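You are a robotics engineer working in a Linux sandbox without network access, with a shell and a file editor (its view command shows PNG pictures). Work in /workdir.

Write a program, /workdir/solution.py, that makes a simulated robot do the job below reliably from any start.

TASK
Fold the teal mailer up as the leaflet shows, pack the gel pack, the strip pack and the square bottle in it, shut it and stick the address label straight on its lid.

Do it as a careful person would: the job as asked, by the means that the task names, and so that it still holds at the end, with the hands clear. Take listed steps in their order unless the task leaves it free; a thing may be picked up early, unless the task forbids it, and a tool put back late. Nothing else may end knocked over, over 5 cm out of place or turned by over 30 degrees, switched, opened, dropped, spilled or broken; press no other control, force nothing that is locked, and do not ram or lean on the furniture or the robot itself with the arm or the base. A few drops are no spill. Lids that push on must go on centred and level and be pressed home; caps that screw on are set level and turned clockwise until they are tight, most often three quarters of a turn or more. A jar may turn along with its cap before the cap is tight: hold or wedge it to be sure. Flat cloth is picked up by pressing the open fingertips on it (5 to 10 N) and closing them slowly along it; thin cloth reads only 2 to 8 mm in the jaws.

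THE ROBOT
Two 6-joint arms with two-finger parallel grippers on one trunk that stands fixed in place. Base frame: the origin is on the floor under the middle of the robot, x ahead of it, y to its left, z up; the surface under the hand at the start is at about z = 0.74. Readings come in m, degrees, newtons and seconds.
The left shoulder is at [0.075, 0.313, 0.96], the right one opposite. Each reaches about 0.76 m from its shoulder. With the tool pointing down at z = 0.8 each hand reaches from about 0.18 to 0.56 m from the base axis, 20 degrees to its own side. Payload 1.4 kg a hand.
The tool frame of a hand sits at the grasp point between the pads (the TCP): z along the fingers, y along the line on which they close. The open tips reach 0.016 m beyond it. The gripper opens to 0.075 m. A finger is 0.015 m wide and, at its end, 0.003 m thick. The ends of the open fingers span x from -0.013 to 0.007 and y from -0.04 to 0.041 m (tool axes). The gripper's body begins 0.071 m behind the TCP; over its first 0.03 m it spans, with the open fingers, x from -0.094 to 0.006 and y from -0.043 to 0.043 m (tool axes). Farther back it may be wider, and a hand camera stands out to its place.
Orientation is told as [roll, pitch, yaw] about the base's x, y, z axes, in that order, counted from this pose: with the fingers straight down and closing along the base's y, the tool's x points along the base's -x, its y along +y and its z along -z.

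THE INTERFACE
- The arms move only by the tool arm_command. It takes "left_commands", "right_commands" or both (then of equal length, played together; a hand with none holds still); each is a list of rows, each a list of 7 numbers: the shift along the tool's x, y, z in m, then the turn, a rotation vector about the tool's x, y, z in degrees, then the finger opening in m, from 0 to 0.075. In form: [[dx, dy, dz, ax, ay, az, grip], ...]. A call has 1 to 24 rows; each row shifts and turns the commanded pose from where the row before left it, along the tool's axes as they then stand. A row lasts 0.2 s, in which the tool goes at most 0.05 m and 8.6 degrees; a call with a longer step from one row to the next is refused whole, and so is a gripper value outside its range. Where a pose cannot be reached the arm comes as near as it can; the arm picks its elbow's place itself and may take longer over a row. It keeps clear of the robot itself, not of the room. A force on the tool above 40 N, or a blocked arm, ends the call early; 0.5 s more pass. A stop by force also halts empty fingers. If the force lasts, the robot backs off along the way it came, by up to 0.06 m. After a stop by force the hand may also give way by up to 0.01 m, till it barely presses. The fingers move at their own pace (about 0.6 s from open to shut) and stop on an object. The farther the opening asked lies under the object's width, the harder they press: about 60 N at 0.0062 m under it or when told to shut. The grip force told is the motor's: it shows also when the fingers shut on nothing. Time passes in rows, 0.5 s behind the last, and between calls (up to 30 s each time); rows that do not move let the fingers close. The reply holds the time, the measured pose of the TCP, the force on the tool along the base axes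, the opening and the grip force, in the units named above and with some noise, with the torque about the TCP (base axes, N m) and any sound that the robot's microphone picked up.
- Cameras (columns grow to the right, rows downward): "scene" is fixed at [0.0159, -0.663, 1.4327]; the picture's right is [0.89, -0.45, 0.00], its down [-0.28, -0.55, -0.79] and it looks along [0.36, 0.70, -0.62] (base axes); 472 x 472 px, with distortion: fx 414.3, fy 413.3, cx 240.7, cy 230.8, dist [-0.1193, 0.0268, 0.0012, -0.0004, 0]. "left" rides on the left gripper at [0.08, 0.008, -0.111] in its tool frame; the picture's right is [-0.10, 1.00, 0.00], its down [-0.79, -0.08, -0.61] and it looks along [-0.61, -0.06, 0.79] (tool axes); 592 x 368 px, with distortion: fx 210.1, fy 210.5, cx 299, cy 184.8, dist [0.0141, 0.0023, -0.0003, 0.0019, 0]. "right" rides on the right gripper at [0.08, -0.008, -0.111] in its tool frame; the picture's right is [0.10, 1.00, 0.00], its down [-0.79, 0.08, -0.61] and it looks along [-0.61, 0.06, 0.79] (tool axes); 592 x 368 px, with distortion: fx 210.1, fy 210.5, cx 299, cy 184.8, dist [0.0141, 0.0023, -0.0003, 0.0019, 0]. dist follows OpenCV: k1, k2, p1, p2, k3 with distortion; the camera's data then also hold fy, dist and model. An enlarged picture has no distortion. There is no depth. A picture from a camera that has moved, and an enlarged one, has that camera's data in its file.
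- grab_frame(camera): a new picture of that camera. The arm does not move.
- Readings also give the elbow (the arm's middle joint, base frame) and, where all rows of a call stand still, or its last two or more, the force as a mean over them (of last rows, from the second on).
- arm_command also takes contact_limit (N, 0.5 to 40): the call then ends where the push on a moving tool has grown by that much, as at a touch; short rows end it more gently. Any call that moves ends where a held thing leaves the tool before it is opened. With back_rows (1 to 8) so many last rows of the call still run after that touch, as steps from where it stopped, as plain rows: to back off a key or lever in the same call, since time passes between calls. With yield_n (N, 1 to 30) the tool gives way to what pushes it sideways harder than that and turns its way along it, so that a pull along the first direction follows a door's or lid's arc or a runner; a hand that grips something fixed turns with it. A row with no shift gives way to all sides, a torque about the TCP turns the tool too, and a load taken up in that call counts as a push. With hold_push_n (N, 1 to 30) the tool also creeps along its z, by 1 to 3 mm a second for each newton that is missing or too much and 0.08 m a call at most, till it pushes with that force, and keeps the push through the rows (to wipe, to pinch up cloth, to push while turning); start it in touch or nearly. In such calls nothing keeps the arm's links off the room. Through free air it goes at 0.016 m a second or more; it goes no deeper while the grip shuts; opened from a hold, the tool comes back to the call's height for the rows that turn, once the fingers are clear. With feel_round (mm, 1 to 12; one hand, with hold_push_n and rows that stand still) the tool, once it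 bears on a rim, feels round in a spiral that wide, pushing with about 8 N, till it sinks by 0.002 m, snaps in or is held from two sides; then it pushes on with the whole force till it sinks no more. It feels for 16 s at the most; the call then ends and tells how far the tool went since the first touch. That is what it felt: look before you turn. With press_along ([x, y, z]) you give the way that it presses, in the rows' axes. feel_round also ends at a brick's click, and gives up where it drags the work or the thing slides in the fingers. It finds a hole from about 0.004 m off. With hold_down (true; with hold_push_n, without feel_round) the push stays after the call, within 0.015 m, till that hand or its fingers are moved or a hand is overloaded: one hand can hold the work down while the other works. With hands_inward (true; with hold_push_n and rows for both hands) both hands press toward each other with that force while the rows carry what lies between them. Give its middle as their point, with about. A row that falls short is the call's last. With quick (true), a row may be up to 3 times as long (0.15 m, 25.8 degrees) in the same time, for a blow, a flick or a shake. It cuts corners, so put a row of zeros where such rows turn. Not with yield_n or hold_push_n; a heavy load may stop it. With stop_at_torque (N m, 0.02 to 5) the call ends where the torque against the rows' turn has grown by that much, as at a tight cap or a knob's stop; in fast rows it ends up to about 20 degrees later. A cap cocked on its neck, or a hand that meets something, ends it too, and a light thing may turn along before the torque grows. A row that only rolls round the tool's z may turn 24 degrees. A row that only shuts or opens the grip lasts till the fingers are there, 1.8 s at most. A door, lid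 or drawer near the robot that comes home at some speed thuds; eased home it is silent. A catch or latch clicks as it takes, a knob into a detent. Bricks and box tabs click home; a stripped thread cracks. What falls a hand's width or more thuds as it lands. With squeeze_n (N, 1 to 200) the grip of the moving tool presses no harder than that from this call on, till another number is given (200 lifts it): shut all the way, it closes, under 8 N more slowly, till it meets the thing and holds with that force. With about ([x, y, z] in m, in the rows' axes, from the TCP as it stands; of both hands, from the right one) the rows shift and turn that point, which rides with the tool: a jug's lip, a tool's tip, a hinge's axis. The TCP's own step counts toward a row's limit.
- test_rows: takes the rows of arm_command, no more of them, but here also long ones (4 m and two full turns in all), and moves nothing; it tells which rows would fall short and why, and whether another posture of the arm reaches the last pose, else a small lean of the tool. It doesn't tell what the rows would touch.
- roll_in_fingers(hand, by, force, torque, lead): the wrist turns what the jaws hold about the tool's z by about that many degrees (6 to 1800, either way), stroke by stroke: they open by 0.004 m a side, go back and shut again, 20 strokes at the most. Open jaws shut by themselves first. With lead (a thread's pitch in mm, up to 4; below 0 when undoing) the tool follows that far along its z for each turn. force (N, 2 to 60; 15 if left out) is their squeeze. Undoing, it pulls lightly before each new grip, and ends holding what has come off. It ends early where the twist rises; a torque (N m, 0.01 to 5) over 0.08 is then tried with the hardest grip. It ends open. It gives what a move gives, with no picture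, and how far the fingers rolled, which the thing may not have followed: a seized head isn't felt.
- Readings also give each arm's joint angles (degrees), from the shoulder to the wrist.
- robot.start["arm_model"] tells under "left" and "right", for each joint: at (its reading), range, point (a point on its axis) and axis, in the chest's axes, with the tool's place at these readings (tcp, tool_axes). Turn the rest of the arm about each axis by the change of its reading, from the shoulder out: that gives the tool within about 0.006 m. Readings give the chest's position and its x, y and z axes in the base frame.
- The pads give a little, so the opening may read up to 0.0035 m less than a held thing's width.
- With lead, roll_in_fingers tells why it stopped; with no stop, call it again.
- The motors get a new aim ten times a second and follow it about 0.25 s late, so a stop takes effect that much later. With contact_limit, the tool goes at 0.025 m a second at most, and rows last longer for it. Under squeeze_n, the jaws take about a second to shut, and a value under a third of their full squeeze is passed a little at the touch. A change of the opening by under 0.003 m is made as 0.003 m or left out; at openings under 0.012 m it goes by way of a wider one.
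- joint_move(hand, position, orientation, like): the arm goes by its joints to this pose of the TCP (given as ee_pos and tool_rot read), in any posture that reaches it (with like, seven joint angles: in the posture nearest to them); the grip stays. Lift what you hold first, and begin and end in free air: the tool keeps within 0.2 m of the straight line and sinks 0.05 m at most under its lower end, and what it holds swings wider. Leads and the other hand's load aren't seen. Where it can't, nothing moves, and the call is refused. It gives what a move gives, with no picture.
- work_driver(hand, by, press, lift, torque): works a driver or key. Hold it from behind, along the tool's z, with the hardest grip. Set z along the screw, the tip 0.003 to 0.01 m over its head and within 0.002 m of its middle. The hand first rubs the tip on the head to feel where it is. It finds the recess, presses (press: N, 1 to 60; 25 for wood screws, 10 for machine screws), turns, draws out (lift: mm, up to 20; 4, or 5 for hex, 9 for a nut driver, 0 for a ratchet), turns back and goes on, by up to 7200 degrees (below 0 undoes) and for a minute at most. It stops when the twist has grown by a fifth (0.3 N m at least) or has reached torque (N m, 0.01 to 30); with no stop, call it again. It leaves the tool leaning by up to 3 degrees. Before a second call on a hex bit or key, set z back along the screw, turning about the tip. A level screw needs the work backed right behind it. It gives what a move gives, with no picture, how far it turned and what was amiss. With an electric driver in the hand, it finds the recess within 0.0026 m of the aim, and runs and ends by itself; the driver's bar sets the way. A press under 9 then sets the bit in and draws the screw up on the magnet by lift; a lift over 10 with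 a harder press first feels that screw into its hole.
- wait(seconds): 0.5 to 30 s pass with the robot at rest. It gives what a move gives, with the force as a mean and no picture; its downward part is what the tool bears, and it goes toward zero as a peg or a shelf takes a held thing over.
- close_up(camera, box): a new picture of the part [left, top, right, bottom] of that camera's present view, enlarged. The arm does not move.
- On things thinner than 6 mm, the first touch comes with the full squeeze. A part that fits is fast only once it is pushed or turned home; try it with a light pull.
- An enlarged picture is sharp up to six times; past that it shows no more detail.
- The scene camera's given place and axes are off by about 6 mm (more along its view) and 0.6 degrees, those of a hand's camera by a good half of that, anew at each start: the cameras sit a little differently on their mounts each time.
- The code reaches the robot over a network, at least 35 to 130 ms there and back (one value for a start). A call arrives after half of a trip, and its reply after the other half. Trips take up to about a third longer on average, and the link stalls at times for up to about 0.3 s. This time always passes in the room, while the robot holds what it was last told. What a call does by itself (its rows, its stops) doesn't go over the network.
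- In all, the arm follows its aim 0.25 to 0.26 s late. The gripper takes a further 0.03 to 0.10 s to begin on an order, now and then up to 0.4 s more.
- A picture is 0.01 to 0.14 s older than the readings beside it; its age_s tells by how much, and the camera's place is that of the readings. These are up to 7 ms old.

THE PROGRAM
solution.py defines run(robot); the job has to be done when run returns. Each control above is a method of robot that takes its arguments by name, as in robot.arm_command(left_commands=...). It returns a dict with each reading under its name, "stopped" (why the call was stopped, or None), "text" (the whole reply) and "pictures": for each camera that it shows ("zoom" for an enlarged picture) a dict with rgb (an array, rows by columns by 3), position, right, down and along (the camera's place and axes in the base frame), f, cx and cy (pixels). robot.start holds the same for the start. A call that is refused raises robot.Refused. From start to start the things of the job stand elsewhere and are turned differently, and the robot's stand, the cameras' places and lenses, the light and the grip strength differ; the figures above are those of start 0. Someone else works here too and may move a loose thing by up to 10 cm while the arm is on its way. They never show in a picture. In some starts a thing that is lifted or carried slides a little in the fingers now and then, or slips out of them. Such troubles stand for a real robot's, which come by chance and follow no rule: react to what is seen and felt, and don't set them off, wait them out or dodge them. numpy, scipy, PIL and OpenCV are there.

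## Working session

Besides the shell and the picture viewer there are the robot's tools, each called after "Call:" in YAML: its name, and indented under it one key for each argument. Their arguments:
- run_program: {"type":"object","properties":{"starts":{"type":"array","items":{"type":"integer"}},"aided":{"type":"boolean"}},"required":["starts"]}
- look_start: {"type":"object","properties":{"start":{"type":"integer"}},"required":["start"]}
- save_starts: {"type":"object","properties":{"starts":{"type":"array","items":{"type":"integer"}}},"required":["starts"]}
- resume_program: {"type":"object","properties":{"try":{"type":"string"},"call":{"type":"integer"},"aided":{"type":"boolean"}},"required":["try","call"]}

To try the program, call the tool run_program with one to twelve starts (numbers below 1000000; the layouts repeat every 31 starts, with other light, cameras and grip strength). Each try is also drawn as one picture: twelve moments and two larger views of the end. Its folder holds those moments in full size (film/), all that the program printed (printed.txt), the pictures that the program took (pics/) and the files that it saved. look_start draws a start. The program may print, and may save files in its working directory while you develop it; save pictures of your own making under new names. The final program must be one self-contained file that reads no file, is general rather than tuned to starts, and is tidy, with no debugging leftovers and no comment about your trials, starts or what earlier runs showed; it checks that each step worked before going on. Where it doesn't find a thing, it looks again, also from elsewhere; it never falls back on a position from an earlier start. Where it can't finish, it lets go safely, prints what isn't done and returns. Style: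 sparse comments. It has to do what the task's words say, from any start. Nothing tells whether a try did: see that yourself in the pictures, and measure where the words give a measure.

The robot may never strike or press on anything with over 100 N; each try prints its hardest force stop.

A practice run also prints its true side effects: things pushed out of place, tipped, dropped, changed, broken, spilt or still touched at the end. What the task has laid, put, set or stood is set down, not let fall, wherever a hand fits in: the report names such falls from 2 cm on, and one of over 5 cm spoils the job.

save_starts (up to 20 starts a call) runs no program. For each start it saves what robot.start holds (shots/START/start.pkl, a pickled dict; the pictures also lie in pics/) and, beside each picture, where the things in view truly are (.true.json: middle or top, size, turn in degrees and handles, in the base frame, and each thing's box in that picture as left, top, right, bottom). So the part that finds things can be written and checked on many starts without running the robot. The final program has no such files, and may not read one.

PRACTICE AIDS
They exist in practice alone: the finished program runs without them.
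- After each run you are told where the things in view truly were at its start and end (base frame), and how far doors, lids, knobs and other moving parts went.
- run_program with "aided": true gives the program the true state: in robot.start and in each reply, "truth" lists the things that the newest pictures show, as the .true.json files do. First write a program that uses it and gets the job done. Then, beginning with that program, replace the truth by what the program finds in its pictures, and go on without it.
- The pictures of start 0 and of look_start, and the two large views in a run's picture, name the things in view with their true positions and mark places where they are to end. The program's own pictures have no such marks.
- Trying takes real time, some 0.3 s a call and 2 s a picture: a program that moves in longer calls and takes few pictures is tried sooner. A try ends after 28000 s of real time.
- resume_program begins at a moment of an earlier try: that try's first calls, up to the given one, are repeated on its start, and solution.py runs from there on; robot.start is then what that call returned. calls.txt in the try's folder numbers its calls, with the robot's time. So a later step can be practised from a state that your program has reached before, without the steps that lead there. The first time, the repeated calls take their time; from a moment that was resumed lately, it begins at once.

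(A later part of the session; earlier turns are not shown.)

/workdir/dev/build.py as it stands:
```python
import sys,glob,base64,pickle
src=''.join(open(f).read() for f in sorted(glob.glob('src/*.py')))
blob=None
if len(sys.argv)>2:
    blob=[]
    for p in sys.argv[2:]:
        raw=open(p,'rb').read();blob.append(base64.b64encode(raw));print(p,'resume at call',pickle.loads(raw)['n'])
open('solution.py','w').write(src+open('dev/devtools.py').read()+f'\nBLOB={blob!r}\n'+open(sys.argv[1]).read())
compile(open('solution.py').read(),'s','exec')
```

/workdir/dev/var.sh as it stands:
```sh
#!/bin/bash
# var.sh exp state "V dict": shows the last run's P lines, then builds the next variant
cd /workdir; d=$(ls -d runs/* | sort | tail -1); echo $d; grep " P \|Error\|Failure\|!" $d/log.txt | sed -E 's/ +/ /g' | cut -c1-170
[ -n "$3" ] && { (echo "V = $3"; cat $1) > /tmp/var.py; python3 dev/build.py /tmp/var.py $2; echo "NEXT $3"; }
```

```bash
cd /workdir; dev/var.sh exp/e63.py runs/100_start108/state_spotted.pkl "dict(at=(33,-31))"
```

```text
runs/103_start108
[4] P reached [ 31.2 -32.7 1.7] F [ 0.2 2. -1.5] L [ 517. -391. 815.] -56.0 t0 Fd [ 548. -370. 777.] -56.0 t0
[6] P shut [ 30.8 -29.6 6.4] F [ 0.3 1.6 -1.5] L [ 517. -390. 823.] -55.0 t0 Fd [ 548. -370. 777.] -55.0 t0
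[8] P p0 [ 32.7 -33.5 2.5] F [0.7 0.1 0.7] L [ 517. -391. 820.] -55.0 t0 Fd [ 548. -370. 777.] -55.0 t0
[10] P p1 [ 32.9 -34.4 0.9] F [-0.3 -4.2 1.3] L [ 517. -391. 819.] -55.0 t0 Fd [ 548. -370. 777.] -55.0 t0
[12] P p2 [ 33. -35.2 1.9] F [ -2.9 -10.3 0.7] L [ 517. -391. 819.] -55.0 t0 Fd [ 548. -370. 777.] -55.0 t0
[14] P p3 [ 40.9 -58.3 3.9] F [-0.8 -0.2 1.2] L [ 505. -413. 820.] -59.0 t3 Fd [ 548. -371. 777.] -56.0 t0
[16] P p4 [ 33.5 -65.1 6.3] F [ 0.4 -0.5 1. ] L [ 495. -410. 821.] -58.0 t5 Fd [ 548. -371. 777.] -56.0 t0
[18] P p5 [ 33.4 -74.1 8.4] F [ 0.5 -1. 1.1] L [ 488. -415. 822.] -58.0 t7 Fd [ 548. -371. 777.] -56.0 t0
runs/100_start108/state_spotted.pkl resume at call 32
NEXT dict(at=(33,-31))
```

```bash
cd /workdir && wc -l src/*.py && cat src/j_label.py
```

```text
    93 src/a_geom.py
   225 src/b_arm.py
    75 src/c_model.py
   122 src/c_room.py
   299 src/d_sight.py
   142 src/d_things.py
   222 src/e_job.py
   585 src/f_fold.py
   181 src/g_lid.py
   268 src/h_pack.py
   367 src/j_label.py
  2579 total


# ---------------------------------------------------------------- the label
# Its frame: y runs from the edge that stands off the feeder to the top of the text.

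LABEL_PLACE = flat(20, 0, 0, 58.5)
LABEL_CORNERS = np.array([(46, -46, 0), (46, 46, 0), (-46, 46, 0), (-46, -46, 0)], float)
DIAGONAL, ACROSS = unit((-1, 1, 0)), unit((1, 1, 0))
SHUT_BOX = np.vstack([block((-99.8, 99.8), (-55.5, 55.5), (0,)), block((-99.8, 99.8), (-52.5, 55.5), (59.5,))])


def along_outline(corners, count=14):
    return np.vstack([np.linspace(a, b, count + 2)[1:-1] for a, b in zip(corners, np.roll(corners, -1, 0))])


def filled(mask):
    """The largest part of a mask, without its holes."""
    out = np.zeros(mask.shape, 'u1')
    contours = cv2.findContours(mask.astype('u1'), cv2.RETR_EXTERNAL, cv2.CHAIN_APPROX_NONE)[0]
    return cv2.drawContours(out, sorted(contours, key=cv2.contourArea)[-1:], -1, 1, -1)


def label_pixels(shot, expected):
    """The bright patch at and round the place where the label is expected."""
    core, near = (np.zeros(shot.light.shape, 'u1') for _ in range(2))
    for mask, scale in ((core, 0.7), (near, 1.7)):
        corners = apply(expected, LABEL_CORNERS * scale)
        cv2.fillConvexPoly(mask, np.clip(shot.project(corners), -2000, 2000).astype('i4'), 1)
    white = shot.kinds['white'] & (shot.masked < 0.5)
    if (white & (core > 0)).sum() < 0.1 * core.sum() + 1:
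        return core * 0
    bright = cv2.blur(shot.light, (3, 3)) > 0.8 * np.percentile(shot.light[white & (core > 0)], 70)
    patch = shot.kinds['white'] & morph(morph(bright, cv2.MORPH_OPEN, 2), cv2.MORPH_CLOSE, 17) & (near > 0)
    count, parts = cv2.connectedComponents(morph(patch, cv2.MORPH_OPEN, 13).astype('u1'))
    return filled(parts == 1 + np.bincount(parts[core > 0], minlength=count + 1)[1:].argmax())


def fit_outline(views, outline, spread, least_shown=0.5):
    """Values that lay an outline on the masks' borders in the views (shot, mask, hidden), and the share that agrees."""
    fields = [cv2.blur(cv2.distanceTransform(1 - mask, cv2.DIST_L2, 5) - cv2.distanceTransform(mask, cv2.DIST_L2, 5), (3, 3))
              for _, mask, _ in views]

    def misses(u):
        points = outline(u * spread)
        return np.concatenate([sample(field, shot.project(points)) * apply(inv(shot.T), points)[:, 2] / shot.picture['f']
                               for (shot, _, _), field in zip(views, fields)])

    u = np.zeros(len(spread))
    for reach in (16, 12, 8, 6, 4, 3, 2, 1.5, 1.5):
        shown = np.concatenate([shot.within(uv) & (sample(hidden, uv) < 0.5)
                                for shot, _, hidden in views for uv in [shot.project(outline(u * spread))]])
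        r, J = misses(u), slopes(misses, u)
        w = shown / (1 + (r / reach) ** 2) ** 2 / reach ** 2
        u = u - np.linalg.solve(np.eye(len(u)) + J.T @ (J * w[:, None]), u + J.T @ (w * r))
    return u * spread, (abs(misses(u))[shown] < 2).sum() / max(shown.sum(), least_shown * len(shown))


def drooping(points, along, across):
    """Points of the label where it hangs from its first corner."""
    return points - Z * (along * (points @ DIAGONAL / 130 + 0.5) ** 2 + across * (points @ ACROSS / 65) ** 2)[:, None]


class Corner:
    """A pinch on the right corner of the label's free edge."""
    AT, SLOPE = vec(33, -31, 0), 27

    def __init__(self, flip, slant, bend):
        self.bend = bend
        self.ahead = vec(-sin(slant), cos(slant), 0)
        self.local = pose(self.AT, np.c_[np.cross(flip * Z, self.ahead), flip * Z, self.ahead])

    def lifting(self, label, bend, shift, grip=0):
        """The corner bent up, and moved along and off the label."""
        return Aim(label @ pose((0, *shift)) @ about(self.AT + Y * 16, X * -bend) @ self.local, grip, touch=(LABEL,))

    def reaching(self, label, back):
        """The open fingers level with the label's free edge."""
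        aim = self.lifting(label, self.bend, (-16 * (1 - cos(self.bend)), -16 * sin(self.bend) + 3), 28)
        aim.T = shifted(aim.T, label[:3, :3] @ self.ahead * -back)
        return aim

    def peeling(self, label):
        return [self.lifting(label, bend, shift)
                for bend, shift in ((45, (0, 3)), (55, (10, 22)), (55, (25, 50)), (48, (30, 85)), (40, (25, 120)))]

    def over(self, lid, height):
        """The held label's pose, with the pinch this high over its place and the drooping top edge level."""
        return shifted(lid, Z * height) @ about(self.AT, X * -self.SLOPE) @ about(self.AT, Y * 5)


class Labeller(Packer):
    # Over the lid: the left fingertips' x, y and height, and the hand's yaw and lean.
    VIEWS = (20, 0, 170, 90, 22), (-90, 10, 150, 70, 25)
    LAID = 9

    def on_lid(self, x, y, z, yaw, lean, toward=0, press=0):
        return Aim(self.sight.place @ hand((x, y, z), yaw, lean, toward), 0, -Z * press, touch=NAMES)

    def box_in(self, shot):
        """Where the shut mailer stands by one picture, and the share of its outline that agrees."""
        place = self.sight.place
        rim = along_outline(SHUT_BOX[cv2.convexHull(shot.project(apply(place, SHUT_BOX)).astype('f4'), returnPoints=False)[:, 0]])
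        hidden = np.maximum(shot.masked, morph(shot.label, cv2.MORPH_DILATE, 9))
        mask = filled(morph(shot.card + shot.label > 0, cv2.MORPH_CLOSE, 13))
        values, share = fit_outline([(shot, mask, hidden)], lambda v: apply(place @ flat(*v), rim), vec(8, 8, 4, 1.5), 0.25)
        return place @ flat(*values), share

    def watch(self, label):
        """Two pictures of the shut mailer from above; each camera's pose is put right by the mailer's outline."""
        def viewing(*values):
            return [{self.left: self.on_lid(*values)}]

        shots, places = [], []
        for view in self.VIEWS:
            self.travel(self.left, self.plan_scenes(viewing, view, (20, 15, 20, 20, 15))[0][self.left], rest=2)
            shot = self.sight.zoom('left', apply(self.sight.place, np.vstack([SHUT_BOX, SHUT_BOX * (0.8, 1, 2)])), 14)
            self.finder.sort_pixels(shot)
            keep_shots(self, 'watch', [shot])
            shot.label = label_pixels(shot, self.sight.place @ LABEL_PLACE if label is None else label)
            place, share = self.box_in(shot)
            log('box', share, (inv(self.sight.place) @ place)[:3, 3], bearing((inv(self.sight.place) @ place)[:, 0]))
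            if share < 0.4:
                return None
            shots.append(shot)
            places.append(place)
        self.sight.expect_place(blend(*places, 0.5), 2)
        for shot, place in zip(shots, places):
            shot.T = self.sight.place @ inv(place) @ shot.T
        return shots

    def watch_box(self, label=None):
        for _ in range(3):
            shots = self.watch(label)
            if shots:
                return shots
            self.sight.expect_place(self.covering([self.sight.shoot('left'), self.sight.shoot('scene')]), 6)
        raise Failure('the mailer does not look shut')

    def lid_angle(self, shots):
        """The fold of the lid at which its print looks alike from both sides."""
        def likeness(angle):
            points = apply(self.lid_frame(angle), block(np.arange(-92, -25, 0.7), np.arange(135, 210, 0.7), (-HALF,)))
            return np.corrcoef([sample(shot.light, shot.project(points)) for shot in shots])[0, 1]

        return max(range(60, 100), key=likeness)

    def press_lid(self, x, most):
        """Presses on the lid near its front edge, rocking a little, till it is down."""
        arm = self.right

        def pressing(yaw, lean, toward):
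            return [{arm: self.on_lid(x, -34, z, yaw, lean, toward, press)} for z, press in ((115, 0), (85, 0), (59.5, 5))]

        above, near, down = (scene[arm] for scene in self.plan_scenes(pressing, (90, 12, 180), (60, 12, 60)))
        self.travel(arm, above, near)
        self.go(arm, down, speed=30, rest=2)
        for press in np.linspace(7, most, 3):
            if arm.at[2, 3] > TABLE + 62:
                self.go(arm, *[Aim(shifted(down.T, self.way(d)), 0, -Z * press * share) for d, share in (
                    (X * 9, 0.5), (X * -9, 1), (Y * 9, 0.5), (Y * -6, 1), (Y * 0, 1))], speed=40, rest=3)
                snap(self, 'repress', ('left',), arm=arm)
        self.go(arm, down, rest=10)
        self.go(arm, near, above, speed=60)
        self.park(arm)

    def make_sure_shut(self):
        for x, most in ((0, 12), (-45, 15), (45, 18), (0, 22), (None, None)):
            angle = self.lid_angle(self.watch_box())
            log('lid', angle, ang('lid'))
            if angle > 90:
                return
            if x is None or angle < 68:
                raise Failure('the lid does not go down')
            self.park(self.left)
            self.press_lid(x, most)

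    def label_in(self, shots, expected, spread):
        """The label's frame and corners as the pictures show them, or None."""
        def frame(v):
            return turned @ about(Corner.AT, v[3:6]) @ pose(v[:3])

        rim, views = along_outline(LABEL_CORNERS), [(shot, shot.label, shot.masked) for shot in shots]
        for angle in (0, -15, 15, -30, 30):
            turned = expected @ about(Corner.AT, Z * angle)
            values, share = fit_outline(views, lambda v: apply(frame(v), drooping(rim, *v[6:])), spread)
            log('label', angle, share, values)
            if share > 0.55:
                return frame(values), apply(frame(values), drooping(LABEL_CORNERS, *values[6:]))

    def spot_label(self):
        arm = self.right
        for _ in range(3):
            old = self.places[LABEL]
            ahead = bearing(old[:3, 3] - (60, -300, 0))
            self.travel(arm, Aim(in_reach(arm, hand(old[:3, 3] + Z * 70, ahead, 8)), 75), rest=2)
            shots = [self.glance(arm)]
            keep_shots(self, 'feeder', shots)
            if not self.find(LABEL, shots, old):
                self.seek(arm, LABEL)
            elif np.linalg.norm((self.places[LABEL] - old)[:3, 3]) < 30:
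                return self.places[LABEL]
        raise Failure('the label is not to be seen')

    def nudged(self, angle):
        return self.sight.place @ about(X * -140, Z * angle)

    def nudge(self, angle):
        """The open fingers push the shut mailer by its front edge, away from the robot and round to the left."""
        arm = self.left
        aims = [Aim(self.nudged(a) @ hand((15, y, z), 90), 75) for a, y, z in (
            (0, -90, 90), (0, -90, 44), *((a, -71, 44) for a in np.linspace(0, angle, 5)), (angle, -88, 44), (angle, -95, 95))]
        self.travel(arm, aims[0])
        self.go(arm, *aims[1:], speed=35)
        self.sight.expect_place(self.nudged(angle), 8)
        self.watch_box()
        log('nudged', angle, err(self))
        self.park(arm)

    def peel_label(self):
        arm, label = self.right, self.spot_label()

        def labelling(flip, slant, bend, angle=0):
            corner = Corner(flip, slant, bend)
            laid = corner.over(self.nudged(abs(angle)) @ LABEL_PLACE, self.LAID) @ corner.local
            return [{arm: aim} for aim in (corner.reaching(label, 45), corner.reaching(label, 0), *corner.peeling(label)[-3::2],
                                           Aim(shifted(laid, Z * 80), 0), Aim(laid, 0, touch=NAMES),
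                                           Aim(backed(laid, 35), 12, touch=NAMES))]

        for _ in range(2):
            angle = abs(self.plan(labelling, (5, 32, 1), (32, 12, 27), SIGNS[1], strict=False)[-1])
            if angle > 3:
                self.nudge(min(angle + 4, 27))
                label = self.spot_label()
        corner = Corner(*self.plan(labelling, (5, 32), (32, 12), SIGNS[1]))
        self.travel(arm, corner.reaching(label, 45), rest=2)
        self.go(arm, corner.reaching(label, 0), speed=60, rest=2)
        snap(self, 'reached', ('right',), arm=arm)
        self.go(arm, corner.lifting(label, corner.bend, (0, -3)), rest=3)
        self.go(arm, *corner.peeling(label), speed=30, rest=2)
        snap(self, 'peeled', ('right',), arm=arm)
        hover = corner.over(self.sight.place @ LABEL_PLACE, 75) @ corner.local
        self.go(arm, *joint_line(arm, arm.goal, shifted(hover, Z * 45)), hover, speed=100, rest=2)
        return corner

    def lay_label(self, corner):
        """Brings the label's top edge over its place, sets it down there and lowers the rest; False if none is held."""
        arm = self.right
        for left in range(5, -1, -1):
            held = arm.at @ inv(corner.local)
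            seen = self.label_in(self.watch_box(held @ about(Corner.AT, ACROSS * -12)), held, vec(8, 8, 5, 10, 10, 10, 15, 8))
            if seen is None:
                return False
            (frame, corners), lid = seen, self.sight.place @ LABEL_PLACE
            edge, pivot = corners[1:3].mean(0), apply(lid, Y * 46)
            level = self.way(Y) * np.degrees(unit(corners[1] - corners[2])[2])
            # Lying flat, the label will be turned as its frame is twisted about the upright.
            *_, z, w = Rotation.from_matrix(lid[:3, :3].T @ turn(level) @ frame[:3, :3]).as_quat()
            twist = level + Z * (1.2 - wrap(2 * bearing((w, z))))
            start, pinch = pose(pivot - edge) @ about(edge, twist) @ arm.at, apply(inv(frame), arm.at[:3, 3])
            log('hover', apply(inv(lid), corners).ravel(), self.sight.place[:3, :3].T @ twist, pinch, label_truth(self))
            if not left or np.linalg.norm((pivot - edge)[:2]) < 2.5 and np.linalg.norm(twist) < 1.5 and edge[2] < pivot[2] + 18:
                break
            self.go(arm, shifted(start, Z * 11), speed=40, rest=2)
        save(self, 'hover')
        self.go(arm, shifted(start, Z * 6), start, speed=15, rest=1)
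        snap(self, 'touch', ('left',), arm=arm); log(label_truth(self))
        ends = [(x, np.hypot(46 - y, z), bearing((46 - y, z)))
                for x, y, z in (apply(inv(lid), start[:3, 3]), (pinch[0] - 0.7, pinch[1] + 1, self.LAID))]
        self.go(arm, *[pose(apply(lid, (x, 46 - r * cos(a), r * sin(a))), start) for x, r, a in np.linspace(*ends, 7)],
                speed=20, rest=2)
        snap(self, 'laid', ('left',), arm=arm); log(label_truth(self))
        return True

    def release_label(self):
        arm, helper = self.right, self.left

        def pinning(yaw, lean, toward):
            return [{helper: self.on_lid(10, 8, z, yaw, lean, toward, press)} for z, press in ((95, 0), (66, 0), (58.5, 7))]

        above, near, pinned = (scene[helper] for scene in self.plan_scenes(pinning, (60, 22, 20), (50, 15, 50)))
        self.travel(helper, above, near)
        self.go(helper, pinned.T, pinned, speed=25, rest=1)
        self.go(arm, Aim(shifted(arm.goal, Z * 4), 12), rest=3)
        snap(self, 'open', ('left',), arm=arm)
        self.go(arm, backed(arm.goal, 35), speed=40)
        snap(self, 'out', ('left',), arm=arm); log(label_truth(self))
        self.go(arm, shifted(arm.goal, Z * 50))
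        self.go(helper, pinned.T, above, speed=60)

    def smooth_label(self):
        """One hand holds the mailer down while the other strokes the label, from its middle outward."""
        arm, holder = self.right, self.left

        def stroking(lean, yaw, own_lean, toward):
            held = self.on_lid(-68, 0, 58.5, yaw, own_lean, toward, 11)
            return [{holder: held, arm: self.on_lid(x, y, 58.5, 90, lean, 180, 4)} for x, y in ((-20, 0), (60, 38), (60, -38))]

        lean, *stance = self.plan(stroking, (15, 70, 28, 0), (12, 40, 12, 40))
        held = stroking(lean, *stance)[0][holder]
        self.travel(holder, Aim(shifted(held.T, Z * 35), 0), shifted(held.T, Z * 8))
        self.go(holder, held.T, held, speed=30)
        middle = self.on_lid(20, 0, 58.5, 90, lean, 180).T
        self.travel(arm, Aim(shifted(middle, Z * 35), 0))
        for s in (1, -1):
            self.go(arm, shifted(middle, Z * 8), middle, speed=50)
            lanes = [(20 + 40 * x * (-1) ** k, s * 12.5 * k) for k in range(4) for x in (1, -1)]
            self.go(arm, *[self.on_lid(x, y, 58.5, 90, lean, 180, 4) for x, y in [(20, 0)] + lanes], speed=50)
            snap(self, 'wiped', ('left',), arm=arm); log(label_truth(self))
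            self.go(arm, arm.goal, shifted(arm.goal, Z * 25), speed=60)
        self.go(holder, held.T, shifted(held.T, Z * 35), speed=60)
        self.park(arm)

    def stick_label(self):
        for _ in range(3):
            if self.lay_label(self.peel_label()):
                break
            self.park(self.right)
        else:
            raise Failure('the label does not come off its feeder')
        self.release_label()
        self.smooth_label()
        shots = self.watch_box()
        self.park(self.left)
        place = self.sight.place @ LABEL_PLACE
        seen = self.label_in(shots, place, vec(6, 6, 1, 1, 1, 5, 1, 1))
        if seen is None:
            raise Failure('the label is not to be seen on the lid')
        offset, skew = np.linalg.norm((inv(place) @ seen[0])[:2, 3]), bearing((inv(place) @ seen[0])[:, 0])
        log('done', (inv(place) @ seen[0])[:3, 3], skew, self.lid_angle(shots), label_truth(self))
        if abs(skew) > 4 or offset > 8:
            raise Failure(f'the label sits {offset:.0f} mm and {abs(skew):.0f} degrees off its place')


# ---------------------------------------------------------------- the job

class Job(Labeller):
    def stand_down(self):
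        """Sets down what is carried, opens both hands and draws them back."""
        if self.carried:
            with suppress(Failure, self.robot.Refused):
                self.put_back(*self.carried)
        for arm in (self.left, self.right):
            with suppress(Failure, self.robot.Refused):
                self.go(arm, Aim(arm.at), Aim(arm.at, min(75, max(36, arm.width + 10))), rest=2, squeeze_n=200)
        for arm in (self.left, self.right):
            with suppress(Failure, self.robot.Refused):
                self.go(arm, in_reach(arm, backed(arm.goal, 70)), speed=80)
                self.park(arm)

    def work(self):
        steps = [('find the things', self.survey), ('make room', self.make_room), ('fold the front wall', self.fold_front),
                 ('fold the back wall', self.fold_back), ('fold the side walls', self.fold_sides), ('pack', self.fill),
                 ('fold the lid in', self.close), ('see that it is shut', self.make_sure_shut),
                 ('stick the label straight', self.stick_label)]
        for k, (_, step) in enumerate(steps):
            try:
                step()
                save(self, step.__name__)
            except (Failure, self.robot.Refused) as trouble:
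                log(traceback.format_exc())
                print(f'Stopped: {trouble}. Not done: {", ".join(name for name, _ in steps[k:])}.')
                return self.stand_down()
        print('The mailer is folded, packed, shut and labelled.')


def run(robot):
    Job(robot).work()
```

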